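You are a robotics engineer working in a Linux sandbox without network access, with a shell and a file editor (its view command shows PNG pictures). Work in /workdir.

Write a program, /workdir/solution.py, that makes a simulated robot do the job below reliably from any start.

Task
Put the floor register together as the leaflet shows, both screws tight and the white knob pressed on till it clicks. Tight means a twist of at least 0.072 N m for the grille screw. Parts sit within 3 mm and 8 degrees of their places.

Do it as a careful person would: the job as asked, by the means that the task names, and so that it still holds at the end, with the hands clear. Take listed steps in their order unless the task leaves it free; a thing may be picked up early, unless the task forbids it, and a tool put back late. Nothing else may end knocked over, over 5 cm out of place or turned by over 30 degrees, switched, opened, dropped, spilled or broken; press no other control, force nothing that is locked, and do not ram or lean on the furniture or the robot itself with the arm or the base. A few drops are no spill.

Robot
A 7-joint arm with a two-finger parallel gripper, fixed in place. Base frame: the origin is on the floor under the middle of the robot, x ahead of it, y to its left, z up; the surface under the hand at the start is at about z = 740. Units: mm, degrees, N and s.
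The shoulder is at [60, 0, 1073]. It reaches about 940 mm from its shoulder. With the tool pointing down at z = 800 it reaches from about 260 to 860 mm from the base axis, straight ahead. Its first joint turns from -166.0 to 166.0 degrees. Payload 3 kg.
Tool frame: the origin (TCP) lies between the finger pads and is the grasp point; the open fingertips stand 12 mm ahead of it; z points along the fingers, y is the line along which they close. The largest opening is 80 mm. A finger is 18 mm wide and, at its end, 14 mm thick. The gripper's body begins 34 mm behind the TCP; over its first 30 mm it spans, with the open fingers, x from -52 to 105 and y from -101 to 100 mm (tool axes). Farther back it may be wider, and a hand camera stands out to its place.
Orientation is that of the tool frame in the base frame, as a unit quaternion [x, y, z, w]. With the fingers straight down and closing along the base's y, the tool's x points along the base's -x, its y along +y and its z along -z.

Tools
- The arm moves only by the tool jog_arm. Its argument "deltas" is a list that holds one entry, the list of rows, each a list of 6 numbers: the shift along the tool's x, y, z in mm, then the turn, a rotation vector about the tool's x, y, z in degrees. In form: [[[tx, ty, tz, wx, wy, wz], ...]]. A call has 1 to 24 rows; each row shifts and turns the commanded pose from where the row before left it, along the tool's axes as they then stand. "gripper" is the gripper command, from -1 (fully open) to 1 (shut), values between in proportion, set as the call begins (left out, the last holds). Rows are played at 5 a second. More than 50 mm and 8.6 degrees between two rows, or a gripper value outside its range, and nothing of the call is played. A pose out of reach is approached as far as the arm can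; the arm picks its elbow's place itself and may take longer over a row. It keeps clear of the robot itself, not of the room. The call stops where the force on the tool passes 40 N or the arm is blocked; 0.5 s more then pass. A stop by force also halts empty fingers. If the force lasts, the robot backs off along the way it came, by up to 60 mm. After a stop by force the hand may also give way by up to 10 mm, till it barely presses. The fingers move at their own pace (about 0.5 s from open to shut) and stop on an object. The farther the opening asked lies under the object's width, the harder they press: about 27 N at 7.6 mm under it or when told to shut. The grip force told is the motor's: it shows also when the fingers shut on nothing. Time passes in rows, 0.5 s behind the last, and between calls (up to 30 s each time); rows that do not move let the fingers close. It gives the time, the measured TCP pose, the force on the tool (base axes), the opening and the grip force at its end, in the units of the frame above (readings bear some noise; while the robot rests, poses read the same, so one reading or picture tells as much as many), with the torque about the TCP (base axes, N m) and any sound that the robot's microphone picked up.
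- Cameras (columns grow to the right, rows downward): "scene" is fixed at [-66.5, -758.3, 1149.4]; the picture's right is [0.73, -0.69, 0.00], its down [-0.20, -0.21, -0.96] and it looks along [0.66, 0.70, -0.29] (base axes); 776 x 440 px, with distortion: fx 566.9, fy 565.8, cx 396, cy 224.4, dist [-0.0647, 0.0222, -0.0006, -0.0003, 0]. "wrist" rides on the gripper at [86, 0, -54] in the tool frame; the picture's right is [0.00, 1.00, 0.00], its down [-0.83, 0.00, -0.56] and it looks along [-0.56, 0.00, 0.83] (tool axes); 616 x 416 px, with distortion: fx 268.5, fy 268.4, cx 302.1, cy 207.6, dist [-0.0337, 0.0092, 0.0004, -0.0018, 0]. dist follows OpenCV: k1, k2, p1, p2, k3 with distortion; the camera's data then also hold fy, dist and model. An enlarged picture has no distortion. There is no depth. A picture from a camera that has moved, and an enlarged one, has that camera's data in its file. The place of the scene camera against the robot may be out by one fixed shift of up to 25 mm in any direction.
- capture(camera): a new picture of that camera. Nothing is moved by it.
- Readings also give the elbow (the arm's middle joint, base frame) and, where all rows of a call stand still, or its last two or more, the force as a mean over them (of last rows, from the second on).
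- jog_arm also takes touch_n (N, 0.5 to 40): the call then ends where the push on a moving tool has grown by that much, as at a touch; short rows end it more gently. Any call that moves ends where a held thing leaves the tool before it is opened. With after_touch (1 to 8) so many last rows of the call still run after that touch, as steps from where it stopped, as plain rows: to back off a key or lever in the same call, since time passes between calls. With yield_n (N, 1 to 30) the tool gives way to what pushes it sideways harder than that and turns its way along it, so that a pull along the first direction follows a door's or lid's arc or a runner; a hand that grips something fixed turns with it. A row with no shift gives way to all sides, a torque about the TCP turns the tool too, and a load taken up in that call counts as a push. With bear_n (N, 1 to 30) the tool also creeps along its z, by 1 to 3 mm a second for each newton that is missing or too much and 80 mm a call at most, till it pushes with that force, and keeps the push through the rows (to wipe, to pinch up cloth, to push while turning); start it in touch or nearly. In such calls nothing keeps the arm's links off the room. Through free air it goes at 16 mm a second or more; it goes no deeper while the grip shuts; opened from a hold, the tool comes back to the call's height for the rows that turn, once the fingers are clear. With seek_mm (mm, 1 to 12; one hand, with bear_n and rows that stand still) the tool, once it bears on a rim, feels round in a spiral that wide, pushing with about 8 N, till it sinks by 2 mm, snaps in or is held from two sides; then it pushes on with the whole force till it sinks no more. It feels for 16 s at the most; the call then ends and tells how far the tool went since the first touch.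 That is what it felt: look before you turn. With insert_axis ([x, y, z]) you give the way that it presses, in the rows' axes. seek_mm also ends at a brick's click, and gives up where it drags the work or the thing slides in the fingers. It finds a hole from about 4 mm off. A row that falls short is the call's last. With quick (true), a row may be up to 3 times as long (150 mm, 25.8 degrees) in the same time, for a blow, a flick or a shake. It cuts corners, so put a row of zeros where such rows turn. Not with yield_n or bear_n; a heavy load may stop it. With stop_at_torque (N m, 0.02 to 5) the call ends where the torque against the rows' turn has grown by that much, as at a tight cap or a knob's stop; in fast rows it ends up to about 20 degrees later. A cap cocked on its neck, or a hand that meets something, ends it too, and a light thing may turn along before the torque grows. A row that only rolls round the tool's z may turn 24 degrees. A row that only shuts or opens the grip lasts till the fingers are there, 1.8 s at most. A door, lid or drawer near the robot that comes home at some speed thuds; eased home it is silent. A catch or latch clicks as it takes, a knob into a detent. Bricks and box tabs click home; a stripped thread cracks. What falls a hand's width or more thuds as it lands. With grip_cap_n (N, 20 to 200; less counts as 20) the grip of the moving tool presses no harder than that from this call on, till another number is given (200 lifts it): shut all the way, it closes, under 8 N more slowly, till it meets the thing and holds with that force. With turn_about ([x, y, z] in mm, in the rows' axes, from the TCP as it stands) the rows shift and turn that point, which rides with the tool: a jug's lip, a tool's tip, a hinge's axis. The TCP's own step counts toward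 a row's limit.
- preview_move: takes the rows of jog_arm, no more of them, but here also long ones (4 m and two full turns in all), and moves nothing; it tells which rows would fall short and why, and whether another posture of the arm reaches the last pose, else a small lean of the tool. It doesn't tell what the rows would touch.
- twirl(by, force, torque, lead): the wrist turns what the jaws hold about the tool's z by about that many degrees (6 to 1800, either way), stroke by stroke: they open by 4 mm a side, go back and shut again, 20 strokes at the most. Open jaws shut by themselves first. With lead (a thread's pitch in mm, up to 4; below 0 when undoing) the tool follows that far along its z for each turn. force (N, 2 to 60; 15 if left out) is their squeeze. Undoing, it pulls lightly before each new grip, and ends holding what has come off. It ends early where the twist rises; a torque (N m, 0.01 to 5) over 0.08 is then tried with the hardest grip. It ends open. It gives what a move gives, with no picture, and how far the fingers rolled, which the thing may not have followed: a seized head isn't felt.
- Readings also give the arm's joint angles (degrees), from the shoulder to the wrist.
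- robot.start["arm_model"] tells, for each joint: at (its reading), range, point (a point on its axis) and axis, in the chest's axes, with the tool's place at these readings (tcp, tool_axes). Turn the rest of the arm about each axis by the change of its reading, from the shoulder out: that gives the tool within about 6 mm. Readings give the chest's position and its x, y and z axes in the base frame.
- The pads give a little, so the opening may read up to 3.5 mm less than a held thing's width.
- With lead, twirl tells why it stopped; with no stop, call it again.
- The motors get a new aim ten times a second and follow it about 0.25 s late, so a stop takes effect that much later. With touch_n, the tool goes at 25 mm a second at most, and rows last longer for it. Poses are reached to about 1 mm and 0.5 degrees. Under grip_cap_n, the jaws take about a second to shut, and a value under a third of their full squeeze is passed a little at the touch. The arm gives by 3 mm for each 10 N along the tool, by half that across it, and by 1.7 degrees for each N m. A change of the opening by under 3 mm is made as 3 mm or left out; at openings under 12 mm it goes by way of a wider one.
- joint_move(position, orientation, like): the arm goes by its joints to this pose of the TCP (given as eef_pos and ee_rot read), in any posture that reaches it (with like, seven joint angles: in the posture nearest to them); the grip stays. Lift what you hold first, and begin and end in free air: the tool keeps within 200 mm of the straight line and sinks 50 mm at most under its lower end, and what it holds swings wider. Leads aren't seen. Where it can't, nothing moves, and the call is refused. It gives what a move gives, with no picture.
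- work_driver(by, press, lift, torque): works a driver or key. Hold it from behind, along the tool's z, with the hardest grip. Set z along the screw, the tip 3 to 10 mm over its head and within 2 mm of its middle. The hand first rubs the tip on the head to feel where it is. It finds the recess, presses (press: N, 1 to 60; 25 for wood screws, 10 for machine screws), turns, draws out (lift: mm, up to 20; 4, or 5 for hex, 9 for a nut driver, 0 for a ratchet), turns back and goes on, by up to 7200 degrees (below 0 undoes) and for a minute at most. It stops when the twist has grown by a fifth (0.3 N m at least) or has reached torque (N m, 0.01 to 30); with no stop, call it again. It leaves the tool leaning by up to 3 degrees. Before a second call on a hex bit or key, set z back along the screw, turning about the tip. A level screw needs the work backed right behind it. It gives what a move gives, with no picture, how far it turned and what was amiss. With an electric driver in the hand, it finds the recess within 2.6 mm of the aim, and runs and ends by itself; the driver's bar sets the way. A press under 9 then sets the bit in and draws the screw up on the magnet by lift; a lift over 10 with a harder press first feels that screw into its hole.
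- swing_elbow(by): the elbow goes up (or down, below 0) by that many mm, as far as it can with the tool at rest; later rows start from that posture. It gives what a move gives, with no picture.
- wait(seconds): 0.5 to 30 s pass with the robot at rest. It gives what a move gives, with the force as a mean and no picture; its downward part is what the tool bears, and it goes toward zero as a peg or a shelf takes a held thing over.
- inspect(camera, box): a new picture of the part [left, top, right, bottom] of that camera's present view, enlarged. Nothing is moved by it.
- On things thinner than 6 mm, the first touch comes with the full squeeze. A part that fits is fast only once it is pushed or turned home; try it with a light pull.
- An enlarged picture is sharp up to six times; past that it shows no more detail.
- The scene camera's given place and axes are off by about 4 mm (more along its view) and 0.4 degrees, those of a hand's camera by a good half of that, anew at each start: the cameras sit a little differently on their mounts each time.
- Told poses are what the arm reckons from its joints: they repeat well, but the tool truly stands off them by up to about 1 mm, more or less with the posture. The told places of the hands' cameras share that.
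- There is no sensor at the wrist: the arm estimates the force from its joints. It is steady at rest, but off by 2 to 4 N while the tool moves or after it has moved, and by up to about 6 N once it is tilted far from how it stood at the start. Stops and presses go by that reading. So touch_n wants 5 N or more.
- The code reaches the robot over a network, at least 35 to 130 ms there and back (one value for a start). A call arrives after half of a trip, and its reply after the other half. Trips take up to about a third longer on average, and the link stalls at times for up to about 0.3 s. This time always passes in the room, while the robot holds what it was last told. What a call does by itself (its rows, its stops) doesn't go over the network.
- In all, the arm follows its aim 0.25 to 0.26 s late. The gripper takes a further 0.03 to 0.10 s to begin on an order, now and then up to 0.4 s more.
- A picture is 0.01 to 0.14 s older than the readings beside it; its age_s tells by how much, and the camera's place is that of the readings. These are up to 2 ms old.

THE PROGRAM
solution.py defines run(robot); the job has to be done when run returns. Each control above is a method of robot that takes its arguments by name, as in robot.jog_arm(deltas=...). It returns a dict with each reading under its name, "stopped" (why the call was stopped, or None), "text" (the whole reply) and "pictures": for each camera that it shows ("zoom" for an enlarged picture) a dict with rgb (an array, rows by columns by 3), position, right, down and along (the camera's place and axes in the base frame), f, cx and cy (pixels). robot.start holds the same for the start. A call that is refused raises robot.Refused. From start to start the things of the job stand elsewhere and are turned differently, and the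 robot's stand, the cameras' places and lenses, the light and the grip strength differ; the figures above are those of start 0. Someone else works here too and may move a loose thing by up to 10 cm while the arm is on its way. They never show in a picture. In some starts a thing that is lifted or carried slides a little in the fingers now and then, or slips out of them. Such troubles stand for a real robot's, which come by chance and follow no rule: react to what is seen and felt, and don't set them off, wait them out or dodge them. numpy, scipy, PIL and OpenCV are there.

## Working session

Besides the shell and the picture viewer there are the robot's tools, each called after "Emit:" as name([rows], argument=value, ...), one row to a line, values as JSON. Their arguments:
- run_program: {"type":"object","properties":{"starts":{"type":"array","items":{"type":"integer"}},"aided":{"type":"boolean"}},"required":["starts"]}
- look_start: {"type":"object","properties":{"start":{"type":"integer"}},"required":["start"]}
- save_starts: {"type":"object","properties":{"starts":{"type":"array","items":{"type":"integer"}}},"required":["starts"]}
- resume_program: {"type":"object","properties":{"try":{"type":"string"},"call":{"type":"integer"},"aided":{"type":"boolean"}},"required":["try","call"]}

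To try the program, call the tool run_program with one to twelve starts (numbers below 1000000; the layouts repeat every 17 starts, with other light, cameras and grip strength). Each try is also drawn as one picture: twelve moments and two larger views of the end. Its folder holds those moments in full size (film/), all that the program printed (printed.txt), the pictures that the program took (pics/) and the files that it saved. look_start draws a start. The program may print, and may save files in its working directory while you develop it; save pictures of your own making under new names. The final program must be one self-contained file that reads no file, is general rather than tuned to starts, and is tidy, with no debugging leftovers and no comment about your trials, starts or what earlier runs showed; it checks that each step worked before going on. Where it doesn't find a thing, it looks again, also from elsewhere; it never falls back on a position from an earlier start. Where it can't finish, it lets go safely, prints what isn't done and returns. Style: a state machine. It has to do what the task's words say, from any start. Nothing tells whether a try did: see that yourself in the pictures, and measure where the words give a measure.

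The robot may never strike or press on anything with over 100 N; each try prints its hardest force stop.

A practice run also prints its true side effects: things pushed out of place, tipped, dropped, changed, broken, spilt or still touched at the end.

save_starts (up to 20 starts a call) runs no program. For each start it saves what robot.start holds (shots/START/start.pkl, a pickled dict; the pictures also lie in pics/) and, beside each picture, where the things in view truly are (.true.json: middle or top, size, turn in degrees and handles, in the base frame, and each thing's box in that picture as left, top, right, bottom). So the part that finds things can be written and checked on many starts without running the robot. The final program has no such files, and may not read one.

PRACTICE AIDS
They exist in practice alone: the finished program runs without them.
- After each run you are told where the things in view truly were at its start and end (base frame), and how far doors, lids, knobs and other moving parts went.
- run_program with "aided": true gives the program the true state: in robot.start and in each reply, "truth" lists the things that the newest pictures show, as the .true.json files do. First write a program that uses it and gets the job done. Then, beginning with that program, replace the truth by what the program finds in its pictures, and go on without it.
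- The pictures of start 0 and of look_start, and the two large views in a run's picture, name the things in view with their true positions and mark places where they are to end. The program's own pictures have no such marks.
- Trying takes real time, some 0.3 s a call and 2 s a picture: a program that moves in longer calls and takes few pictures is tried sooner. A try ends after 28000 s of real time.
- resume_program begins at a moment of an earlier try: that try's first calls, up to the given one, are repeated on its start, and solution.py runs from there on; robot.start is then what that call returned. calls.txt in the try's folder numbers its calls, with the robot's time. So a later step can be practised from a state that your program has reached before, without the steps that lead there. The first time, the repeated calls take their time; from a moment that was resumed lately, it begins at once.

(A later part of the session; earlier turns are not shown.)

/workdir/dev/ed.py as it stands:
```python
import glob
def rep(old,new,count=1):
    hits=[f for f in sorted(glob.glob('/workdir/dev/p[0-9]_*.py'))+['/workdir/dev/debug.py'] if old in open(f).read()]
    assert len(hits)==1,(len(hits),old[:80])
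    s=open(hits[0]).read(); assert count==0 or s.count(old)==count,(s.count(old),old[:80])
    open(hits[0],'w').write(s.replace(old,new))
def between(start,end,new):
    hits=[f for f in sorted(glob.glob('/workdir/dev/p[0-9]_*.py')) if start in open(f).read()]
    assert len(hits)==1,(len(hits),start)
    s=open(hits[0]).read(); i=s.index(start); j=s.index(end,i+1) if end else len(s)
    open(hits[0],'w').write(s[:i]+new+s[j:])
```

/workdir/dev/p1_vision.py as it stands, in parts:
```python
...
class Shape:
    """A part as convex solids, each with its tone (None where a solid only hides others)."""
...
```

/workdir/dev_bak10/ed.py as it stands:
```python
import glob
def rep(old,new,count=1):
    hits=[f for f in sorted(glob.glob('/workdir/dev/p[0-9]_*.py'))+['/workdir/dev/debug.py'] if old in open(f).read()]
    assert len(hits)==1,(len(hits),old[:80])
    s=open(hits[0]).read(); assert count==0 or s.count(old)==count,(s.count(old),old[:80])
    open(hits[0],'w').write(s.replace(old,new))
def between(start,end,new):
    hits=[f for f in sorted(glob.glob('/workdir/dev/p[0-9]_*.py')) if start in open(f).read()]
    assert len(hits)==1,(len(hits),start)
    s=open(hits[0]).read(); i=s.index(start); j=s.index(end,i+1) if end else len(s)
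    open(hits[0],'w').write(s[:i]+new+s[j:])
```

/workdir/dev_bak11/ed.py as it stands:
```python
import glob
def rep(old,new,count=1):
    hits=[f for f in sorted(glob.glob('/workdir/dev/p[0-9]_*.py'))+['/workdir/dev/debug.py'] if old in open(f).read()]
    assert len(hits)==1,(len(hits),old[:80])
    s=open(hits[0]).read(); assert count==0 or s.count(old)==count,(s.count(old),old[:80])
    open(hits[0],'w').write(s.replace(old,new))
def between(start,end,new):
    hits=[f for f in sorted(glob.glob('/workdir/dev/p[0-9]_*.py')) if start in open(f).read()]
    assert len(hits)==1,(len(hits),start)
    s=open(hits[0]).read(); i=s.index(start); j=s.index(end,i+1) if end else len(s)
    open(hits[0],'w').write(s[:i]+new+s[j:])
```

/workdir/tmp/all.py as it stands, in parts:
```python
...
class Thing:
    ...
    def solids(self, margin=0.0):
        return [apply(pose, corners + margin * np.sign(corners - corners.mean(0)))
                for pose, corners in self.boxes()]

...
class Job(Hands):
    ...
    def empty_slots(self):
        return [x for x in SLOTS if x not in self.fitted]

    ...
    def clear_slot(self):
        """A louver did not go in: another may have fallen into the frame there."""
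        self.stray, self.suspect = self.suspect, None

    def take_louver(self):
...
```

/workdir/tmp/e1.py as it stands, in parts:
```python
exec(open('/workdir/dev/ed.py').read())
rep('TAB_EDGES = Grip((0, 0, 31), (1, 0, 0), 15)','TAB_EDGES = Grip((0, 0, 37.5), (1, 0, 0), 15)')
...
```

```bash
cd /workdir && cat dev/p6_screws.py
```

```text
    # -- loose screws

    def find_screws(self, count):
        sought, bench = SOUGHT["screw"], self.bench
        for again in (False, True):
            for x, y in self.lookouts(again) if len(bench.all("screw")) < count else ():
                tiles = [self.snap(bench.at(x, y + along), 230) for along in (-140, 70)]
                hiders = [solid for thing in bench.things for solid in thing.solids(3)[:2]
                          if thing.kind in ("frame", "leaflet", "driver", "louver", "screw", "head")]
                plan = Plan(tiles, nudged(bench.pose, [np.clip(x, -340, 330), -15, sought.level, 0, 0, 0]),
                            (220, 250), 1, hiders)
                for pose, _ in plan.search(sought.mark, sought.yaws, 5, sought.apart, 3, sought.least):
                    screw = self.locate_screw(apply(pose, [6.5, 0, sought.level]))
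                    if screw is not None and all(
                            thing.distance(screw[None, :3, 3]) > 2 for thing in bench.all("screw")):
                        bench.add("screw", screw)
                    if len(bench.all("screw")) >= count:
                        return

    @staticmethod
    def screw_grip(point, level, yaw, tilt, aside):
        """The hand with its fingertips down on this level, beside the point."""
        rot = hand_down(yaw, tilt)
        hand = make_pose(point - rot @ [aside, 0, 8.5], rot)
        return raised(hand, level - apply(hand, fingertips(0)[0])[:, 2].min())

    def plan_shift(self, screw):
        """(cost, grip, opening, aside): any grip on a screw, best across its head."""
        axis, offers, corners = screw.pose[:3, 0], [], apply(screw.pose, SCREW.corners)
        level = self.bench.level_under(corners[corners[:, 2].argmax()] - 1.5 * UP)
        for yaw in np.r_[heading(axis) + np.arange(0, 360, 15), yaw_of(self.frame) + np.arange(0, 360, 90)]:
            ahead, along, _ = axis @ hand_down(yaw)
            point, asides = screw.place + 8 * min(1, 1.5 * abs(along)) * axis, (0, 5, -5, 9, -9)
            awkward = 8 * abs(along) if abs(along) < 0.3 else 3 if abs(along) > 0.96 else 6
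            if point[2] < level + 1:
                point = corners[corners[:, 2] > corners[:, 2].max() - 3.5].mean(0)
            elif awkward == 6:
                # Pinched askew at its middle, a screw shoots off; with its shank free, it swings round.
                point, asides = screw.place + hand_down(yaw) @ [-4.5 * np.sign(ahead), 7 * along, 0], (0,)
            for tilt, aside in itertools.product((0, 12, -12, 24, -24, -36), asides):
                cost = (awkward + abs(tilt) / (2 if tilt * aside < 0 else 8) + abs(aside) / 3
                        + 8 * (hand_down(yaw, tilt)[:, 2] @ axis) ** 8 + self.chance.uniform(0, 1.5))
                offers.append((cost, self.screw_grip(point, level, yaw, tilt, aside),
                               18 + 14 * abs(along), aside))
        return self.cheapest(offers, [screw], 1.5, spare=6, aslant=True)

    def shift_screw(self, screw, plan):
        """Lays a screw where it can be taken for its hole."""
        _, grip, width, aside = plan
        lane = self.way_in(grip, width, [screw])
        self.travel(shifted(grip, LANE * lane + 3 * UP), width)
        self.pinch(screw, grip, (2, 22), aside, lane=lane)
        if self.arm.width < 12:
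            self.centre_hold()
        self.back_out(20, step=5)
        self.put_down(self.screw_bed())

    def screw_bed(self):
        """A pose for the held screw, lying free on the table with room for the leaning hand."""
        hold, offers = self.held.pose, []
        tilt = min((0, -20, 15, -40),
                   key=lambda tilt: abs((hand_down(0, tilt) @ hold[:3, 0])[2] + 0.15) + abs(tilt) / 150)
        points = np.r_[apply(hold, SCREW.corners), fingertips(0)[0]]
        for spot in self.free_spots():
            shade = max(0, 110 - min(thing.distance(spot[None]) for thing in self.bench.things
                                     if thing.kind in ("frame", "leaflet")))
            for yaw in heading(spot) + np.arange(-90, 181, 45):
                rot = hand_down(yaw, tilt)
                hand = make_pose(spot - rot @ hold[:3, 3], rot)
                hand = raised(hand, TABLE - apply(hand, points)[:, 2].min())
                cost = (np.linalg.norm(spot - self.arm.pose[:3, 3]) / 60 + 6 * self.arm.strain(hand)
                        + shade / 8)
                if cost < 14 and self.bench.room(hand, 30, spare=12) > 10:
                    offers.append((cost, self.leaning_grip(hand @ hold, -30), 18, hand @ hold))
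        plan = self.cheapest(offers, least_room=10, spare=12)
        if plan is None:
            raise Trouble("no free place for the screw")
        return plan[3]

    def leaning_grip(self, screw_pose, tilt):
        """A grip on a lying screw's head that lets its shank stand out beyond the fingertips."""
        return self.screw_grip(screw_pose[:3, 3], TABLE, yaw_of(screw_pose) + 180, tilt, tilt / 12)

    def clear_screws(self):
        """Moves aside any screw that would ride on the grille or be roofed over by it."""
        self.find_screws(len(self.empty_holes))
        grille, frame = self.need("grille")[0], self.bench.all("frame")[0]
        for screw in self.bench.all("screw"):
            top = apply(screw.pose, SCREW.corners)[:, 2].max()
            riding = grille.distance(screw.place[None]) < 12 and top > TABLE + 12
            plan = (riding or frame.distance(screw.place[None]) < 45) and self.plan_shift(screw)
            if plan:
                return self.shift_screw(screw, plan)
            if riding:
                self.bench.forget(screw)
                self.make_stray(grille)
                return self.take_stray
        return self.take_grille

    # -- grille

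    def plan_grille(self, grille):
        offers = []
        for end, roll in itertools.product((0, 180), (0, 3, -3, 6, -6, 9, -9, 13, -13)):
            hold = make_pose([0, 0, 16], hand_down(end, 0, roll))
            strain = min(self.arm.strain(self.grille_seat(way) @ hold) for way in (0, 180))
            offers.append((abs(roll) / 2 + 6 * strain ** 2, grille.pose @ hold, 30 if roll else 34, hold))
        return self.cheapest(offers, [grille])

    def take_grille(self):
        grille = self.need("grille")[0]
        side = heading(grille.place) + wrap(yaw_of(grille.pose) + 90 - heading(grille.place), 180)
        picture = self.view(apply(grille.pose, GRILLE.middle), 260, side, 85, span=195, width=60)
        self.refit(grille, GRILLE_RIM, [picture], (8, 8, 1.5, 0, 0, 8))
        plan = self.plan_grille(grille)
        if plan is None:
            raise self.lose(grille, "the grille does not lie handy")
        _, grasp, width, hold = plan
        self.travel(raised(grasp, 60), width)
        self.refit(grille, GRILLE, [self.camera.take()], (2, 2, 1, 0, 0, 0.5), 4, 0.4)
        self.take_hold(grille, grille.pose @ hold, (18, 25))
        self.centre_hold((0, 0, 9))
        self.arm.rise(30, step=3)
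        return self.seat_grille

    def grille_seat(self, way):
        return nudged(self.frame, [0, 0, GRILLE_LEVEL, 0, 0, way])

    def seat_grille(self):
        arm = self.arm
        seat = min(map(self.grille_seat, (0, 180)), key=lambda seat: arm.strain(self.hand_for(seat)))
        self.travel(self.hand_for(raised(seat, 45)))
        for x, y in ((0, 0), (0, 1), (0, -1), (1.5, 0), (-1.5, 0)):
            arm.go(self.hand_for(raised(seat, 28)), step=8)
            self.check_hold(GRILLE, self.camera.take(), (3, 0.7, 3, 4, 4, 1), 8, 0.28)
            arm.settle(self.hand_for(nudged(seat, [x, y, 10, 0, 0, 0])), (0.6, 0.5, 1.5))
            arm.feel(-14 * UP, 10)
            if (arm.pose @ self.held.pose)[2, 3] < seat[2, 3] + 1.8:
                break
        else:
            raise Trouble("the grille does not go down into the frame")
        self.let_go(34, 60)
        self.note_fitted("grille", self.grille_seat(0))

    def check_grille(self):
        grille, seat = self.bench.all("grille")[0], self.grille_seat(0)
        for elevation in (88, 70):
            picture = self.view(apply(seat, GRILLE.middle), 300, yaw_of(self.bench.pose) + 90, elevation,
                                span=195, width=60)
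            fit = fit_shape(GRILLE_RIM, [picture], seat, (3, 3, 1, 0, 0, 2), 5, slack=0.8)
            miss = offset(seat, fit.pose)
            if fit.score > 0.5 and np.abs(miss).max() < 3:
                self.grille = grille.pose = nudged(seat, miss * [1, 1, 0, 0, 0, 1])
                return self.take_screw
        self.done.remove("grille")
        raise self.lose(grille, "the grille does not sit on the frame")

    # -- screws into their holes

    def hole(self, x, height=0.0):
        return apply(self.grille, [x, 0, PLATE - GRILLE_LEVEL + height])

    def proud(self, x):
        """How far the head in this hole has yet to go down."""
        return self.loose_heads[x][2] - self.hole(x, HEAD_HEIGHT)[2]

    def take_screw(self):
        arm, bench = self.arm, self.bench
        self.find_screws(1)
        if not bench.all("screw"):
            self.stray = Thing("screw", make_pose(self.hole(self.empty_holes[-1])))
            raise Trouble("no screw in sight")
        screw = bench.all("screw")[-1]
        pose = self.locate_screw(apply(screw.pose, [6.5, 0, 0]))
        if pose is None:
            raise self.lose(screw, "the screw is not where it was")
        screw.pose, plan = pose, None
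        if pose[2, 3] < TABLE + 8 and abs(pose[2, 0] + 0.15) < 0.25:
            screw.pose = nudged(flat_pose(*pose[:2, 3], yaw_of(pose)), SCREW_LIE)
            plan = self.cheapest([(0.1 * (35 + tilt), self.leaning_grip(screw.pose, tilt), 18, tilt)
                                  for tilt in (-35, -28, -20)], [screw], 3, spare=6)
        if plan is None or arm.strain(plan[1]) > 0.85:
            plan = self.plan_shift(screw)
            if plan is None:
                self.make_stray(screw)
                return self.push_stray
            return self.shift_screw(screw, plan)
        _, grip, width, tilt = plan
        self.travel(raised(grip, 35), width=26)
        self.refit(screw, SCREW, [self.snap(screw.place, 26)], (4, 4, 0, 0, 0, 10), 4, 0.45)
        screw.pose = nudged(flat_pose(*screw.place[:2], yaw_of(screw.pose)), SCREW_LIE)
        arm.grip(width)
        self.pinch(screw, self.leaning_grip(screw.pose, tilt), (6, 10))
        self.centre_hold()
        arm.rise(20, step=5)
        return self.insert_screw

    def nearest(self, holes):
        return min(holes, key=lambda x: np.linalg.norm(self.hole(x) - self.arm.pose[:3, 3]))

    def find_hole(self, x, picture):
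        fit = best_fit(fit_shape(HOLE, [picture], make_pose(self.hole(x + along)), (3, 3, 0, 0, 0, 0), 3)
                       for along in (0, 2.5, -2.5))
        if fit.score < 0.6:
            raise Trouble("the screw's hole is not in sight")
        return fit.pose[:3, 3]

    def swing_screw(self, x, outward):
        """Brushes the shank against the grille's end until the screw hangs plumb."""
        arm, yaw = self.arm, heading(outward)
        rot = hand_down(yaw)
        start, low, end = (make_pose(self.hole(x, height) + away * outward - rot @ self.held.place, rot)
                           for away, height in ((36, 4.6), (20, 4.6), (HOLE_TO_END - 1.3, 14)))
        self.travel(shifted(start, 10 * outward + 22 * UP))
        arm.settle(start, (1, 1, 0.6), touch_n=12)
        arm.go(low, end, step=2, touch_n=18)
        self.swivelled(0)
        self.tip_is_at(self.find_hole(x, self.snap(self.hole(x), 18)) + HOLE_TO_END * outward, outward)
        arm.go(shifted(arm.aim, 2 * outward), shifted(arm.aim, 2 * outward + 14 * UP), step=4)

    def insert_screw(self):
        arm, x = self.arm, self.nearest(self.empty_holes)
        outward = np.sign(x) * self.grille[:3, 0]
        self.swing_screw(x, outward)
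        yaw, mouth, spread = heading(outward), self.hole(x), (2.5, 0.7, 0.3, 0, 8, 2)
        for along, aside in ((0.5, 0), (0.5, 0), (1.3, 0), (0.5, 0.9), (0.5, -0.9), (-0.6, 0)):
            arm.go(self.upright(mouth + 9 * UP, yaw), step=5)
            picture = self.snap(mouth + 8 * UP, 26)
            self.check_hold(SCREW, picture, spread, 4, 0.72, TIPS["screw"])
            mouth = self.find_hole(x, picture)
            arm.settle(self.upright(mouth + turn_z(yaw) @ [along, aside, 2.5], yaw), (0.4, 0.4, 1))
            touched = arm.feel(-17 * UP, 5, step=1)
            depth = mouth[2] - self.tip()[2]
            if 2.5 < depth < 9:
                arm.feel((depth - 12) * UP, 10, step=1)
                depth = mouth[2] - self.tip()[2]
            if not touched:
                raise Trouble("the screw does not reach its thread")
            if depth > 9:
                break
            if depth < 2.5:
                self.tip_is_at(mouth, UP)
                spread = (0.3, 0.7, 2.5, 0, 8, 2)
        else:
            raise Trouble("the screw does not go into its hole")
        self.let_go(18, 30)
        return self.note_screw(x, mouth + (HEAD_HEIGHT + THREAD_LENGTH) * UP)

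    def note_screw(self, x, top):
        """A screw stands in this hole, the top of its head there."""
        self.stray = None
        self.empty_holes.remove(x)
        self.loose_heads[x] = top
        return self.run_in_screw

    def measure_head(self, place):
        """The top of the head of the screw that stands in the hole at this place, or None."""
        mouth = np.r_[place[:2], TABLE + PLATE]
        for aside in (0, 60):
            picture = self.view(mouth + 6 * UP, 130, heading(mouth) + aside, 45, span=26, width=30)
            fit = best_fit(fit_shape(CROWN, [picture], make_pose(mouth + height * UP, turn([0, 90, 0])),
                                     (3, 0.5, 0.5, 0, 0, 0), 3) for height in (2, 4.5, 7))
            if fit.score > 0.78:
                return fit.pose[:3, 3] + 2 * UP
        return None

    def twirl_screw(self, top, turns):
        """Twirls the head whose top is there, with the fingertips just clear of the grille."""
        arm = self.arm
        hand = make_pose([*top[:2], TABLE + PLATE + TIP_REACH], hand_down(heading(top) + 45))
        self.travel(raised(hand, 30), width=24)
        arm.settle(raised(hand, 14), (0.5, 0.5, 1))
        arm.feel(-17 * UP, 6)
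        if arm.pose[2, 3] < hand[2, 3] + 2.5:
            arm.rise(2.5)
            left = 360 * turns
            while left > 150:
                before = arm.reply["time_s"]
                arm.do("twirl", by=min(left, 1800), force=15)
                left -= arm.reply.get("fingers rolled", left)
                if arm.reply["time_s"] < before + 50 or arm.reply["stopped"]:
                    break
            arm.grip(24)
        arm.rise(30)
        arm.unwind()

    def run_in_screw(self):
        """Turns the screw in with the fingers until its head is about down."""
        x = max(self.loose_heads, key=self.proud)
        for _ in range(3):
            if self.proud(x) > 2.4:
                self.twirl_screw(self.loose_heads[x], (self.proud(x) - 1.2) / THREAD_PITCH)
                top = self.measure_head(self.loose_heads[x])
                if top is None:
                    self.empty_holes.append(x)
                    self.stray = Thing("screw", make_pose(self.loose_heads.pop(x)))
                    raise Trouble("the screw is not seen in its hole")
                self.loose_heads[x] = top
        self.bench.add("head", make_pose(self.hole(x)))
```

```bash
cd /workdir && cat dev/p7_driver.py dev/p9_run.py
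```

```text
    # -- tightening

    def plan_driver(self, driver):
        """(cost, grasp, opening): a grip on the handle with the hand leaning toward the tip."""
        grasps = [(tilt, make_pose(apply(driver.pose, [4, 0, 0]), hand_down(yaw_of(driver.pose) + 180, tilt)))
                  for tilt in (-40, -32, -24, -12)]
        offers = [(0.3 * (40 + tilt) + abs(width - 46) / 6, grasp, width)
                  for tilt, grasp in grasps for width in (46, 41) if self.arm.strain(grasp) < 0.9]
        return self.cheapest(offers, [driver])

    def take_driver(self):
        driver = self.need("driver")[0]
        picture = self.view(apply(driver.pose, DRIVER.middle), 230, span=125, width=50)
        self.refit(driver, DRIVER_CAPS, [picture], least=0.4)
        if self.driver_home is None:
            self.driver_home = driver.pose
        plan = self.plan_driver(driver)
        if plan is None:
            raise self.lose(driver, "the driver does not lie handy")
        _, grasp, width = plan
        self.travel(raised(grasp, 60), width)
        self.take_hold(driver, grasp, (28, 36))
        self.centre_hold()
        self.arm.rise(30, step=5)
        return self.align_driver

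    def driver_tip(self):
        return apply(self.held.pose, [TIPS["driver"], 0, 0])

    def over(self, point, yaw):
        """The upright hand with the driver's tip at the point."""
        return make_pose(point - hand_down(yaw) @ self.driver_tip(), hand_down(yaw))

    def prop_driver(self, hand):
        """Lowers the leaning driver's tip onto the table; it may swivel before a touch is felt."""
        self.travel(raised(hand, 25))
        self.arm.feel(-33 * UP, 5)

    def feel_table(self):
        """Lowers the upright driver's tip onto the table; tells how far it went."""
        before = self.arm.height
        if not self.arm.feel(-55 * UP, 5):
            raise Trouble("the driver does not meet the table")
        return before - self.arm.height

    def align_driver(self):
        """Props the tip on the table and turns the hand until the driver lines up with it."""
        arm = self.arm
        offers = []
        for spot in self.free_spots():
            edge = max(0, box_gaps(TABLE_TOP, apply(inverse(self.bench.pose), spot)) + 240)
            for aside in (45, 60, 90, 120, -60, -90):
                yaw = heading(spot) + aside
                cost = (np.linalg.norm(spot - arm.pose[:3, 3]) / 150 + abs(aside - 70) / 90 + edge / 40
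                        + 6 * arm.strain(self.over(spot, yaw)) + self.chance.uniform(0, 0.5))
                offers.append((cost, self.propped(spot, yaw, 20, 20 + self.slant()), 34, spot, yaw))
        plan = self.cheapest(offers, least_room=20)
        if plan is None:
            raise Trouble("no free place to prop the driver")
        spot, yaw = plan[3:]
        for _ in range(4):
            slant = self.slant()
            if abs(slant) > MOST_SLANT:
                lean = math.copysign(20, slant)
                self.prop_driver(self.propped(spot, yaw, lean, lean + slant))
                arm.go(make_pose(arm.aim[:3, 3], hand_down(yaw, lean * 0.93)), turn_step=3)
                self.swivelled(0)
                arm.rise(25, step=5)
            self.travel(self.over(spot + 25 * UP, yaw))
            self.feel_table()
            # So light a touch counts only when it is felt again at the same height.
            for _ in range(3):
                if self.feel_table() < 2:
                    break
            self.tip_is_at(spot, UP)
            arm.rise(45)
            self.measure_bit()
            if abs(self.slant()) <= MOST_SLANT:
                return self.tighten_screw
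        raise Trouble("the driver does not line up with the fingers")

    def measure_bit(self):
        """Finds the driver's tip against the table; the handle stays between the pads."""
        hand, length = self.arm.pose, self.driver_tip()[2]
        picture = self.snap(apply(hand, [0, 0, length]), 52)
        fit = best_fit(fit_shape(BIT, [picture], hand @ make_pose([x, 0, length], turn([0, -90, 0])),
                                 (0, 1.5, 1, 0, 0, 0), 1.5, slack=0.3) for x in np.arange(-27, 28, 1.5))
        if fit.score < 0.5:
            raise Trouble("the driver's tip is not in sight")
        tip = apply(inverse(hand), fit.pose[:3, 3])
        self.held.pose = make_pose(tip - TIPS["driver"] * unit(tip), turn([0, -90, 0]) @ turn_onto(
            [1, 0, 0], turn([0, 90, 0]) @ tip))

    def tighten_screw(self):
        arm, x = self.arm, self.nearest(self.loose_heads)
        top = self.loose_heads[x]
        plan = self.cheapest([(abs(aside - 70) / 30, self.over(top, heading(top) + aside), 34,
                               heading(top) + aside) for aside in range(-30, 151, 20)], least_room=10)
        if plan is None:
            raise Trouble("no room for the driver at the screw")
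        yaw = plan[3]
        self.travel(self.over(top + 28 * UP, yaw))
        fit = fit_shape(HEAD, [self.snap(top, 22)], make_pose(top - 2 * UP, turn([0, 90, 0])),
                        (0, 3, 3, 0, 0, 0), 4, DRIVER.placed(arm.pose @ self.held.pose))
        if self.drive(x, fit.pose[:3, 3] + 2 * UP if fit.score > 0.6 else top, yaw):
            del self.loose_heads[x]
        return self.align_driver if self.loose_heads else self.return_driver

    def drive(self, x, top, yaw):
        """Works the driver on the head whose top is there; tells whether the screw is tight."""
        arm = self.arm
        arm.settle(self.over(top + 11 * UP, yaw), (0.6, 0.5, 1.5), touch_n=10)
        arm.feel(-16 * UP, 5)
        tight = False
        if abs(self.tip()[2] - top[2] + 1.5) < 3.5:
            arm.settle(self.over(top + 6 * UP, yaw), (0.6, 0.5, 1.5))
            arm.do("work_driver", by=1800, press=10, lift=4, torque=TIGHT)
            seated = self.hole(x, HEAD_HEIGHT)[2]
            tight = "twist" in str(arm.reply["stopped"]) and self.tip()[2] < seated + 1
            sunk = arm.reply.get("turned", 0) / 360 * THREAD_PITCH
            self.loose_heads[x][2] = max(top[2] - sunk, seated)
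        arm.rise(25, step=5)
        arm.unwind()
        return tight

    def lay_driver(self):
        """Props the tip where it lay, and swings the handle down onto the table."""
        arm = self.arm
        tip, yaw = apply(self.home, [TIPS["driver"], 0, 0]), yaw_of(self.home) + 180
        tip[2] = TABLE
        slant = self.slant()
        self.prop_driver(self.propped(tip, yaw, -40 - slant, -40))
        arm.go(*[self.propped(tip, yaw, lean, -40)
                 for lean in np.linspace(-40 - slant, -80, 12)], touch_n=25)
        self.swivelled(40)
        arm.feel(-20 * UP, 12)
        self.let_go(44, 60)

    def return_driver(self):
        self.lay_driver()
        picture = self.view(apply(self.home, DRIVER.middle), 230, span=125, width=50)
        fit = fit_shape(DRIVER_CAPS, [picture], self.home, FLAT, 10)
        if fit.score > 0.4 and self.at_home(fit.pose):
            self.bench.add("driver", fit.pose)
            self.stray = None

    def at_home(self, driver_pose):
        home = driver_pose if self.driver_home is None else self.driver_home
        return (np.linalg.norm(apply(driver_pose, DRIVER.middle) - apply(home, DRIVER.middle)) < 25
                and angle_between(driver_pose[:3, 0], home[:3, 0]) < 15)

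    # -- knob

    def plan_knob(self, knob):
        return self.cheapest([(abs(aside - 20) / 60, make_pose(knob.place + 16 * UP, hand_down(
            heading(knob.place) + aside)), 36) for aside in range(-90, 181, 15)], [knob])

    def take_knob(self):
        knob = self.need("knob")[0]
        plan = self.plan_knob(knob)
        if plan is None:
            raise self.lose(knob, "the knob does not stand handy")
        self.travel(raised(plan[1], 65), width=36)
        self.refit(knob, KNOB, [self.close_up(KNOB, knob.pose, 14)], (8, 8, 0, 0, 0, 0), least=0.45)
        self.take_hold(knob, make_pose(knob.place + 16 * UP, plan[1][:3, :3]), (16, 22))
        self.held.pose = make_pose(self.held.pose[:3, 3] * [1, 0, 1], np.diag([-1.0, 1.0, -1.0]))
        self.arm.rise(25)
        return self.set_knob_on

    def set_knob_on(self):
        arm, stem, spread = self.arm, self.bar_seat(0), (0.7, 0.5, 2.5, 0, 1, 0)
        yaw = min((yaw_of(stem) + aside for aside in (0, 180)),
                  key=lambda yaw: arm.strain(make_pose(stem[:3, 3], hand_down(yaw))))
        self.travel(self.hand_for(flat_pose(*stem[:2, 3], yaw, TABLE + 100)))
        for along, aside in ((0, 0), (0, 0), (1, 0), (-1, 0), (0, 0.8), (0, -0.8)):
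            arm.go(self.hand_for(flat_pose(*stem[:2, 3], yaw, TABLE + 92)), step=6)
            picture = self.snap(apply(stem, [0, 0, 68]), 36)
            self.check_hold(KNOB_FOOT, picture, spread, 4, 0.55)
            fit = best_fit(fit_shape(STEM_END, [picture], nudged(stem, [x, y, 0, 0, 0, 0]),
                                     (1.5, 1, 0, 0, 0, 0), 1.5, slack=0.3)
                           for x in (0, 1.5, -1.5, 3, -3) for y in (0, 1.2, -1.2))
            if fit.score > 0.55:
                stem = fit.pose
            place = apply(stem, [along, aside, STEM_TOP - BAR_LEVEL])
            arm.settle(self.hand_for(flat_pose(*place[:2], yaw, place[2] + 5)), (0.5, 0.5, 1))
            arm.feel(-15 * UP, 8, step=1)
            if self.tip()[2] < place[2] - 4:
                break
            self.tip_is_at(place, UP)
            spread = (2.5, 0.5, 0.3, 0, 1, 0)
        else:
            raise Trouble("the knob does not go onto the stem")
        self.let_go(36, 30)
        return self.press_knob

    def press_knob(self):
        """Presses the knob home with the shut fingertips, harder each time, until it clicks."""
        arm, place = self.arm, self.stray.place
        home = make_pose([*place[:2], TABLE + KNOB_LEVEL + KNOB_HEIGHT + TIP_REACH],
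                         hand_down(heading(place) + wrap(yaw_of(self.frame) - heading(place) - 45, 180) + 45))
        self.travel(raised(home, 30), width=0)
        for force, step in ((28, 1.2), (38, 1.2), (40, 3)):
            arm.settle(raised(home, 11), (0.7, 0.7, 1.5), touch_n=12)
            arm.feel(-28 * UP, force, step)
            arm.go(raised(home, 14), step=5)
            if any("snap" in sound for sound in arm.sounds):
                self.note_fitted("knob", flat_pose(*place[:2], 0, TABLE + KNOB_LEVEL))
                return
        raise Trouble("the knob does not click")

    def finish(self):
        """Takes the hand well clear of the register."""
        self.face(self.in_frame(0, PLATE)[:3, 3], 300, yaw_of(self.bench.pose) + 90, 60, 60)
        self.done.add("job")

    # -- things that fell, were moved or lie awkwardly

    def note_fitted(self, kind, seat):
        self.stray = None
        if kind == "louver":
            self.fitted[round(offset(self.frame, seat)[0])] = self.bench.add("fitted louver", seat)
        else:
            self.bench.add(kind, seat)
            self.done.add(kind)

    def seat_of(self, thing):
        """The seat that a louver, the tie bar or the grille lies in, or None."""
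        seats = {"louver": [self.in_frame(x, LEDGE) for x in self.empty_slots()],
                 "tie bar": [self.bar_seat(0), self.bar_seat(180)],
                 "grille": [self.grille_seat(0), self.grille_seat(180)]}.get(thing.kind, [])
        limits = {"louver": (3.5, 3.5, 4, 4, 14, 3), "tie bar": (4.5, 4.5, 5, 12, 2, 2),
                  "grille": (2.8, 2.8, 2.5, 1.5, 0.8, 1)}
        return next((seat for seat in seats
                     if np.all(np.abs(offset(seat, thing.pose)) < limits[thing.kind])), None)

    def lies_handy(self, thing):
        """Whether the thing's own step can take it as it lies; a pose near level is made level."""
        kind, pose = thing.kind, thing.pose
        if kind == "tie bar" and abs(pose[2, 1]) > 0.95 and apply(pose, BAR.middle)[2] < TABLE + 6:
            rot = turn_onto(pose[:3, 1], np.sign(pose[2, 1]) * UP) @ pose[:3, :3]
            thing.pose = make_pose(np.r_[apply(pose, BAR.middle)[:2], TABLE + 2] - rot @ BAR.middle, rot)
            return False
        level = TABLE + STAND_FLOOR * (kind == "tie bar" and pose[2, 3] > TABLE + 3)
        usual = nudged(flat_pose(*pose[:2, 3], yaw_of(pose), level),
                       DRIVER_LIE if kind == "driver" else np.zeros(6))
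        miss = np.abs(offset(usual, pose)[2:5])
        if np.any(miss > LEANS.get(kind, (3.5, 8, 5))):
            return False
        if kind == "tie bar":
            thing.pose = make_pose(usual[:3, 3], pose[:3, :3])
        elif kind != "louver" or np.all(miss < (1.2, 2, 2)):
            thing.pose = usual
        if kind == "driver" and not self.loose_heads:
            return self.at_home(usual)
        plan = {"louver": self.plan_louver, "tie bar": self.plan_bar, "grille": self.plan_grille,
                "driver": self.plan_driver, "knob": self.plan_knob}[kind]
        return self.bench.all("frame")[0].distance(thing.place[None]) > 0 and plan(thing) is not None

    def find_stray(self):
        thing, kind = self.stray, self.stray.kind
        if kind == "screw" and self.grille is not None:
            for x in self.empty_holes:
                if np.linalg.norm((self.hole(x) - thing.place)[:2]) < 12:
                    top = self.measure_head(self.hole(x))
                    if top is not None:
                        return self.note_screw(x, top)
        pose = self.search(kind, thing.place)
        if pose is None:
            self.stray = None
            raise Trouble(f"the {kind} is nowhere in sight")
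        thing.pose = pose
        seat = self.seat_of(thing)
        if seat is not None and (kind != "tie bar" or self.bar_seated()):
            return self.note_fitted(kind, seat)
        off_stem = offset(self.in_frame(0, KNOB_LEVEL + 3), pose)[:3]
        if kind == "knob" and np.linalg.norm(off_stem / [3.5, 3.5, 5]) < 1:
            return self.press_knob
        if kind != "screw" and (not self.lies_handy(thing) or thing.setbacks > 2):
            return self.take_stray
        self.bench.things.append(thing)
        self.stray = None
        return None

    @contextlib.contextmanager
    def minding_stray(self):
        """For so long the stray thing, having been seen, counts as standing in the way."""
        self.bench.things.append(self.stray)
        try:
            yield
        finally:
            self.bench.forget(self.stray)

    def stroke_stray(self, stroke, opening):
        arm = self.arm
        with self.minding_stray():
            self.travel(raised(stroke[0], 45), opening)
        if not arm.feel(-39 * UP, 8, step=3):
            arm.feel(-6 * UP, 8)
            for start, end in zip(stroke, stroke[1:]):
                if arm.feel(end[:3, 3] - start[:3, 3], 15, step=3):
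                    break
        self.back_out(50, step=6)

    def push_stray(self):
        self.stroke_stray(*self.plan_push(self.stray))

    def take_stray(self):
        thing = self.stray
        plan = self.plan_topple(thing) if thing.kind == "louver" and thing.setbacks < 3 else None
        if plan:
            thing.setbacks += 1
            return self.stroke_stray(*plan)
        plan = self.plan_rescue(thing) or self.plan_rescue(thing, (0, 18, -18))
        if plan is None:
            return self.push_stray
        _, hand, opening, thing.pose, grip = plan
        with self.minding_stray():
            direct = thing.kind == "tie bar" and self.plan_seating(inverse(hand) @ thing.pose)
            unready = direct and self.unseated_louver() is not None
        if unready and apply(thing.pose, BAR.middle)[2] < TABLE + 20:
            self.bench.things.append(thing)
            self.stray = None
            return self.check_louvers
        lane = self.way_in(hand, opening)
        with self.minding_stray():
            self.travel(shifted(hand, LANE * lane + 3 * UP), opening)
        grounded = apply(hand, np.concatenate(fingertips(opening)))[:, 2].min() < TABLE + 1
        self.pinch(thing, hand, (max(grip.width - 4.5, 0.4), grip.width + 3.5), 0, 2.5 * grounded, lane)
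        self.centre_hold(grip.point, grip.across)
        self.back_out(25, step=4)
        return self.seat_bar if direct and not unready else self.lay_stray

    def lay_stray(self):
        wishes, holds = [], [make_pose([0, 0, 18], hand_down(side)) for side in (0, 180)]
        rest = np.eye(4)
        if self.held.kind == "driver":
            holds = [make_pose([4, 0, 16], hand_down(180, -40))]
            wishes = [] if self.at_home(self.home) else [self.driver_home]
        elif self.by_tab_edges():
            side = np.sign(self.held.pose[2, 1])
            rest = make_pose([0, 0, 0], turn([90 * side, 0, 0]))
            holds = [make_pose([0, 41 * side, 14], hand_down(90 * side, -48))]
        self.put_down(self.plan_bed(wishes, holds, rest))

    # -- the state machine

    def next_task(self):
        """The step with which the empty hand goes on; None when nothing is left."""
        if self.bench is None:
            return self.find_frame
        for due, step in (
                (not self.bench.all("leaflet"), self.look_round),
                (self.stray, self.find_stray),
                (self.suspect, self.clear_slot),
                (self.empty_slots(), self.take_louver),
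                ("tie bar" not in self.done, self.check_louvers),
                ("grille" not in self.done, self.check_bar),
                (len(self.empty_holes) == len(HOLES), self.check_grille),
                (any(self.proud(x) > 3.6 for x in self.loose_heads), self.run_in_screw),
                (self.empty_holes, self.take_screw),
                (self.loose_heads, self.take_driver),
                ("knob" not in self.done, self.take_knob),
                ("job" not in self.done, self.finish)):
            if due:
                return step
        return None

    def progress(self):
        return (len(self.fitted), len(self.done), len(self.empty_holes), len(self.loose_heads),
                self.stray.kind if self.stray else None)

    def undone(self):
        left = [f"{len(self.empty_slots())} louvers"] * bool(self.empty_slots())
        left += [f"the {kind}" for kind in ("tie bar", "grille", "knob") if kind not in self.done]
        left += [f"{len(self.empty_holes)} screws to put in"] * bool(self.empty_holes)
        left += [f"{len(self.loose_heads)} screws to tighten"] * bool(self.loose_heads)
        return left + ([f"the {self.stray.kind} to find or put in its place"] if self.stray else [])

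    def put_back(self):
        if self.held.kind == "driver" and abs(self.slant()) < 60:
            self.lay_driver()
        elif self.held.kind == "screw":
            self.put_down(self.screw_bed())
        else:
            self.put_down(self.home)

    def recover(self, trouble, put_back):
        """Frees the hand after a setback, and notes whether it still holds its thing."""
        arm = self.arm
        for _ in range(3):
            try:
                arm.rest()
                arm.aim = arm.pose
                if self.held and arm.width < self.least_width:
                    self.held, self.stray = None, Thing(self.held.kind, arm.pose @ self.held.pose)
                if not self.held and arm.width > 2 and arm.reply["finger_force"] > 5:
                    arm.grip(arm.width + 12)
                with contextlib.suppress(OutOfReach):
                    if arm.height < 250:
                        self.back_out(25 if self.held else 50, step=6)
                if isinstance(trouble, OutOfReach):
                    self.untangle()
                if self.held and put_back:
                    self.put_back()
                    if arm.twisted():
                        self.untangle()
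                return
            except self.troubles as further:
                print(f"recover: {further}")
                trouble = further

    def give_up(self):
        """Puts back what the hand holds; failing that, lowers it until it rests, and lets go."""
        self.recover(None, put_back=True)
        if self.held:
            with contextlib.suppress(*self.troubles):
                self.arm.feel((TIP_REACH - self.arm.height) * UP, 12, step=3)
                self.let_go(self.arm.width + 12, 60)

    def work(self, step):
        """Runs the steps. After trouble a step with a thing in hand is tried once more."""
        visits = collections.Counter()
        while step:
            stage, carrying = (step.__name__, self.progress()), bool(self.held)
            if all(self.progress()[:4] != seen[1][:4] for seen in visits):
                self.mishaps = []
            visits[stage] += 1
            if visits[stage] > MOST_VISITS:
                return self.give_up()
            try:
                step = step() or self.next_task()
            except self.troubles as trouble:
                print(f"{step.__name__}: {trouble}")
                if not carrying:
                    self.mishaps.append(self.arm.pose)
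                    if not isinstance(trouble, OutOfReach):
                        self.mishaps.append(nudged(self.arm.pose, [0, 0, 0, 0, 0, 180]))
                self.recover(trouble, put_back=not carrying or visits[stage] % 2 == 0)
                if not self.held:
                    step = self.next_task()
                elif not carrying:
                    step = self.lay_stray


def run(robot):
    job = Job(robot)
    job.work(job.find_frame)
    if job.undone():
        print("Not done:", ", ".join(job.undone()))
```

```bash
cd /workdir && cat dev/p2_parts.py; cat tmp/ph.py
```

```text
# ---------------------------------------------------------------- the parts

def both_sides(tone, corners, axis):
    return (tone, corners), (tone, corners * np.where(np.arange(3) == axis, -1, 1))


RIM_HEIGHT = 56.0
FRAME = Shape(("dark", box(153, 55, (0, 55.2))), ("dark", box(173, 14, (53, 55.2))),
              sharp=lambda points: points[:, 2] > 52.5)
FRAME_RIM = Shape(*[("black", corners) for _, corners in FRAME.solids], sharp=FRAME.sharp)
FRAME_WALLS = Shape(*both_sides("dark", box(153, (46, 55), (0, RIM_HEIGHT)), 1),
                    *both_sides("dark", box((145, 153), 55, (0, RIM_HEIGHT)), 0))
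UPPER_WALLS = Shape(*both_sides(None, box((150, 153), 55, (20, RIM_HEIGHT)), 0))
LOUVER = Shape(("brass", drum(1, [(-51, 2.6), (51, 2.6)], (-17.1, 0, 2.5))),
               ("pale", box((-15, 20), 44.2, (0, 1.2))), (None, box(8.5, 6.5, (0, 21))))
BLADE = Shape(("pale", box(17.5, 44.2, (0, 1.2))))
ROD = Shape(LOUVER.solids[0], LOUVER.solids[2])
BAR = Shape(("red", box(138, 2, (1, 19))), ("red", box(7.5, 2, (18, 42.7))),
            ("red", box(2.5, 2, (42, 54))))
BAR_BACK = Shape(*BAR.solids, sharp=lambda points: points[:, 2] > 17)
STEM_END = Shape(("lit red", box(2.9, 2, (53, 53.1))))
GRILLE = Shape(*both_sides("copper", box(174.5, (47, 68.8), (7, 11)), 1),
               *both_sides("copper", box(146, (47, 50), (2, 11)), 1),
               *both_sides("copper", box((143.8, 174.5), 68.8, (7, 11)), 0),
               *both_sides("copper", box(31, (4.1, 11), (8, 11)), 1),
               *both_sides("copper", box((30, 146), 5.3, (6.5, 11)), 0),
               *both_sides("copper", box((30.2, 34), 47, (7, 11)), 0))
GRILLE_RIM = Shape(("copper", box(174.3, 68.7, (7, 11))))
KNOB = Shape(("pale", drum(2, [(17.8, 8.05), (18, 8)])))
KNOB_FOOT = Shape(("pale", drum(2, [(0, 9.6), (14, 9.6)], sides=48)),
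                  sharp=lambda points: points[:, 2] < 0.2)
KNOB_BODY = Shape(("white", drum(2, [(0, 9.95), (14.2, 10), (18, 7.6)], sides=48)))
# A screw's origin is the middle of its head; x runs toward its tip.
SCREW = Shape(("brass", drum(0, [(-2, 3.5), (-0.8, 4.4), (2, 4.4)])),
              ("brass", drum(0, [(2, 2.3), (16.9, 2.3), (18, 1.7)])))
HEAD = Shape(SCREW.solids[0])
CROWN = Shape(SCREW.solids[0], sharp=lambda points: points[:, 0] < 0)
HOLE = Shape(("shade", drum(2, [(-0.55, 3.0), (-0.5, 3.0)])))
SCREW_LIE = (0, 0, 4.4, 0, 9, 0)
# The driver's origin is the point of its axis where it is gripped; x runs toward its tip.
DRIVER = Shape(("brass", drum(0, [(-25, 5.1), (-22, 12.2), (-17, 16), (-10, 16.2)])),
               ("dark", drum(0, [(-10, 16.2), (27, 16.5), (53.5, 11.6)])),
               ("brass", drum(0, [(53.5, 11.6), (71, 12.8), (76, 10)])),
               ("steel", drum(0, [(76, 2.7), (173.5, 2.7), (178.5, 0.8)])))
DRIVER_LIE = (0, 0, 16.2, 0, 1.8, 0)
DRIVER_CAPS = Shape(DRIVER.solids[0], DRIVER.solids[2],
                    sharp=lambda points: np.abs(points[:, 0] - 22) > 32.5)
BIT = Shape((None, drum(0, [(-100, 2.7), (-16, 2.7)])),
            ("shade", drum(0, [(-15, 2.95), (-8, 2.95), (0, 0.4)])))
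TIPS = {"screw": 18.0, "driver": 178.5, "knob": 0.0}
# The wooden block is known by its two holes.
BLOCK = Shape(*both_sides("dot", drum(2, [(18, 2.8), (18.1, 2.8)], (24, 0, 0)), 0))
# The leaflet is known by the four drawings in its lower row; its origin is under its front edge.
LEAFLET_LEAN = make_pose([0, 0, 0], turn([-26.7, 0, 0]))
LEAFLET = Shape(*[("shade", apply(LEAFLET_LEAN, [[x, 0, up] for x, up in drawing])) for drawing in (
    ((-195, 62), (-112, 38), (-103, 68), (-186, 89)), ((-99, 12), (2, 12), (2, 74), (-99, 97)),
    ((9, 76), (88, 50), (99, 80), (18, 101)), ((107, 52), (197, 52), (197, 88), (107, 88)))])


def fingertips(width):
    """The rounded ends of both fingers, in the tool's axes."""
    side = [(8.5, -9), (8.5, 8), (7.6, 11.1), (5.6, 12.3), (3, 12.5)]
    tip = np.array([[s * x, y, z] for x, z in side for s in (1, -1)
                    for y in (width / 2, width / 2 + 11)])
    return [tip, tip * [1, -1, 1]]


def finger_solids(width):
    """All of the fingers that can hide something from the wrist camera."""
    pad = box(9, (width / 2, width / 2 + 15), (-10, 12.5))
    shank = box(11, (width / 2, width / 2 + 27), (-36, -9))
    return [solid * [1, side, 1] for solid in (pad, shank) for side in (1, -1)]


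def skin(corners, pitch):
    """Points all over the faces of a box."""
    low, high = corners.min(0), corners.max(0)
    counts = np.ceil((high - low) / pitch).astype(int) + 1
    shares = np.stack(np.meshgrid(*[np.linspace(0, 1, n) for n in counts]), -1).reshape(-1, 3)
    return low + shares[np.any((shares == 0) | (shares == 1), 1)] * (high - low)


@functools.lru_cache(maxsize=None)
def hand_skin(width):
    """Points over the fingers, the gripper's body, its plug, the camera and the wrist."""
    inner = width / 2
    finger = np.concatenate([skin(box(6, (inner, inner + 14), (9, 12.5)), 4),
                             skin(box(8.5, (inner, inner + 14), (-9, 10)), 4),
                             skin(box(10, (inner + 2, inner + 19), (-20, -9)), 6),
                             skin(box(11, (inner + 2, inner + 27), (-34, -20)), 7)])
    return np.concatenate([finger, finger * [1, -1, 1],
                           skin(box(22, 101, (-48, -34)), 8), skin(box(27, 101, (-68, -48)), 12),
                           skin(box(32, 101, (-130, -68)), 16),
                           skin(box((-52, -32), 20, (-95, -46)), 10),
                           skin(box((68, 108), 20, (-80, -37)), 10),
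                           skin(box((32, 70), 20, (-90, -55)), 14),
                           skin(box(55, 55, (-290, -130)), 28)])


# The room that each kind of thing takes, as boxes in its own axes.
BULK = {
    "frame": [box(153, 55, (0, RIM_HEIGHT)), box(173, 14, (0, RIM_HEIGHT)),
              box(115, 75, (0, 12)), box(175, 30, (0, 12))],
    "leaflet": [box(220, (-2, 120), (0, 300))],
    "wall": [box((-900, -585), (30, 200), (0, 1200))],
    "grille": [box(175, 69, (0, 11))],
    "tie bar": [box(138, 2, (0, 20)), box(8, 5, (0, 54))],
    "stand": [box(122, 20, (0, 18))],
    "driver": [box((-24, 81), 17, 17), box((81, 180), 4, 4)],
    "louver": [box((-20, -14), 51, (0, 5.2)), box((-15, 20), 44.5, (0, 1.5)), box(8, 6, (0, 21))],
    "knob": [box(10, 10, (0, 18))],
    "block": [box(46, 19, (0, 19))],
    "screw": [box((-2, 18), 4.5, 4.5)],
    "head": [box(5, 5, (0, 9))],
}
BULK["fitted louver"] = BULK["louver"]
TABLE_TOP = box((-575, 555), (-272, 395), 999)
HOLLOWS = {"frame": box(150, 49, 500), "grille": box(30, 47, 500)}
exec(open('/workdir/dev/t.py').read())
import re
def rodfill(pose,P): return [round(float(filling(LOUVER.solids[0],pose,[p])),2) for p in P]
for s,ns in ((236,('978','982','986')),(242,('854','858','862'))):
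    d=f'runs/070_start{s}'; n,job=before(d,40); B=inverse(job.bench.pose)
    P=[]
    for k in ns:
        c=loadshot(f'runs/068_start{s}/pics/{k}_zoom.png'); cam=told_cam(c)
        P.append(Picture(c,cam,job.camera.tint))
    mid=meeting([(p.eye,p.ray(p.size/2)) for p in P],np.array([400,0,750.]))
    f=job.fit_near('louver',P,mid,111)
    print(s,round(f.score,2),f.pose is not None and (apply(B,f.pose[:3,3]),f.pose[:3,2],rodfill(f.pose,P),job.bench.all('grille')[0].distance(f.pose[None,:3,3])))
out=[]
for r in range(50,68):
  for d in rundirs(r):
    if not os.path.exists(d+'/log.txt') or not os.path.exists(d+'/takes.pkl'): continue
    T=None
    for l in open(d+'/log.txt'):
        if ' SEARCH louver' in l and '-> None' not in l:
            c=int(l[1:].split()[0])
            try: T=T or takes(d); n,job=before(d,c)
            except Exception as e: continue
            P=[p for p in T if n<p.call<=c][-3:]
            v=[np.array(x.replace(',',' ').split(),float) for x in re.findall(r'array\(\[(.*?)\]\)',l.split('->')[1])[:3]]
            rot=np.stack([unit(v[1]),unit(np.cross(v[2],v[1])),unit(v[2])],1); pose=job.bench.pose@make_pose(v[0],rot)
            g=min([t.distance(pose[None,:3,3]) for t in job.bench.all('grille')]+[99])
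            out.append((max(rodfill(pose,P)),d[5:],c,v[0].round(),v[2],rodfill(pose,P),round(g,1)))
out.sort(key=lambda o:o[0]); print(len(out))
for o in out[:8]: print(*o)
print('nearest grille',sorted(o[-1] for o in out)[:8])
```

```bash
cd /workdir && cp -r dev dev_bak12 && cat > tmp/e_abcd.py <<'EOF'
exec(open('/workdir/dev/ed.py').read())
rep('''            if (arm.pose @ self.held.pose)[2, 3] < seat[2, 3] + 1.8:
                break
        else:
            self.suspect''','''            if (arm.pose @ self.held.pose)[2, 3] < seat[2, 3] + 6:
                break
        else:
            self.suspect''')
rep('ROD = Shape(LOUVER.solids[0], LOUVER.solids[2])','ROD = Shape(LOUVER.solids[0], LOUVER.solids[2], sharp=lambda points: np.abs(points[:, 1]) > 44)')
rep('''        self.stray, self.suspect = self.suspect, None
''','''        if len(self.bench.all("louver")) < len(self.empty_slots()):
            self.stray = self.suspect
        self.suspect = None
''')
EOF
python3 tmp/e_abcd.py; grep -n "def filling" -A12 dev/p1_vision.py; grep -n "class Thing" -A45 dev/p*.py | head -130
```

```text
277:def filling(solid, pose, pictures):
278-    """How much of a solid's inside shows its tone: 1 for all of it."""
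279-    tone, corners = solid
280-    core = apply(pose, corners.mean(0) + np.concatenate(
281-        [share * (corners - corners.mean(0)) for share in (0.1, 0.3, 0.5, 0.7)]))
282-    return np.mean([np.clip(sample(picture.tone(tone), picture.project(core)) / 0.7, 0, 1)
283-                    for picture in pictures])
284-
285-
286-def votes_for(pictures, tone, points, widest, hiders):
287-    """For each point: how many pictures show the tone there, in a patch no wider than widest."""
288-    middle, votes = points.mean(0), np.zeros(len(points), int)
289-    for index, picture in enumerate(pictures):
dev/p3_arm.py:206:class Thing:
dev/p3_arm.py-207-    def __init__(self, kind, pose):
dev/p3_arm.py-208-        self.kind, self.pose = kind, pose
dev/p3_arm.py-209-        self.setbacks = 0
dev/p3_arm.py-210-
dev/p3_arm.py-211-    @property
dev/p3_arm.py-212-    def place(self):
dev/p3_arm.py-213-        return self.pose[:3, 3]
dev/p3_arm.py-214-
dev/p3_arm.py-215-    def boxes(self):
dev/p3_arm.py-216-        pose = self.pose @ LEAFLET_LEAN if self.kind == "leaflet" else self.pose
dev/p3_arm.py-217-        return [(pose, corners) for corners in BULK[self.kind]]
dev/p3_arm.py-218-
dev/p3_arm.py-219-    def solids(self, margin=0.0):
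dev/p3_arm.py-220-        return [apply(pose, corners + margin * np.sign(corners - corners.mean(0)))
dev/p3_arm.py-221-                for pose, corners in self.boxes()]
dev/p3_arm.py-222-
dev/p3_arm.py-223-    def gaps(self, points):
dev/p3_arm.py-224-        return np.min([box_gaps(corners, apply(inverse(pose), points))
dev/p3_arm.py-225-                       for pose, corners in self.boxes()], 0)
dev/p3_arm.py-226-
dev/p3_arm.py-227-    def distance(self, points, hollow=False):
dev/p3_arm.py-228-        """The least distance of the points from this thing; below zero inside it."""
dev/p3_arm.py-229-        gaps = self.gaps(points)
dev/p3_arm.py-230-        if hollow and self.kind in HOLLOWS:
dev/p3_arm.py-231-            gaps = np.maximum(gaps, -box_gaps(HOLLOWS[self.kind], apply(inverse(self.pose), points)))
dev/p3_arm.py-232-        return float(gaps.min())
dev/p3_arm.py-233-
dev/p3_arm.py-234-
dev/p3_arm.py-235-class Bench:
dev/p3_arm.py-236-    """What is known to stand on the table. pose lies under the frame, y away from the robot."""
dev/p3_arm.py-237-
dev/p3_arm.py-238-    def __init__(self, pose):
dev/p3_arm.py-239-        self.pose = pose
dev/p3_arm.py-240-        self.things = [Thing("wall", pose)]
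dev/p3_arm.py-241-
dev/p3_arm.py-242-    def at(self, x, y, z=0.0):
dev/p3_arm.py-243-        return apply(self.pose, [x, y, z])
dev/p3_arm.py-244-
dev/p3_arm.py-245-    def bears(self, points):
dev/p3_arm.py-246-        """Which points lie over the table."""
dev/p3_arm.py-247-        return box_gaps(TABLE_TOP, apply(inverse(self.pose), points)) < 0
dev/p3_arm.py-248-
dev/p3_arm.py-249-    def all(self, kind):
dev/p3_arm.py-250-        return [thing for thing in self.things if thing.kind == kind]
dev/p3_arm.py-251-
```

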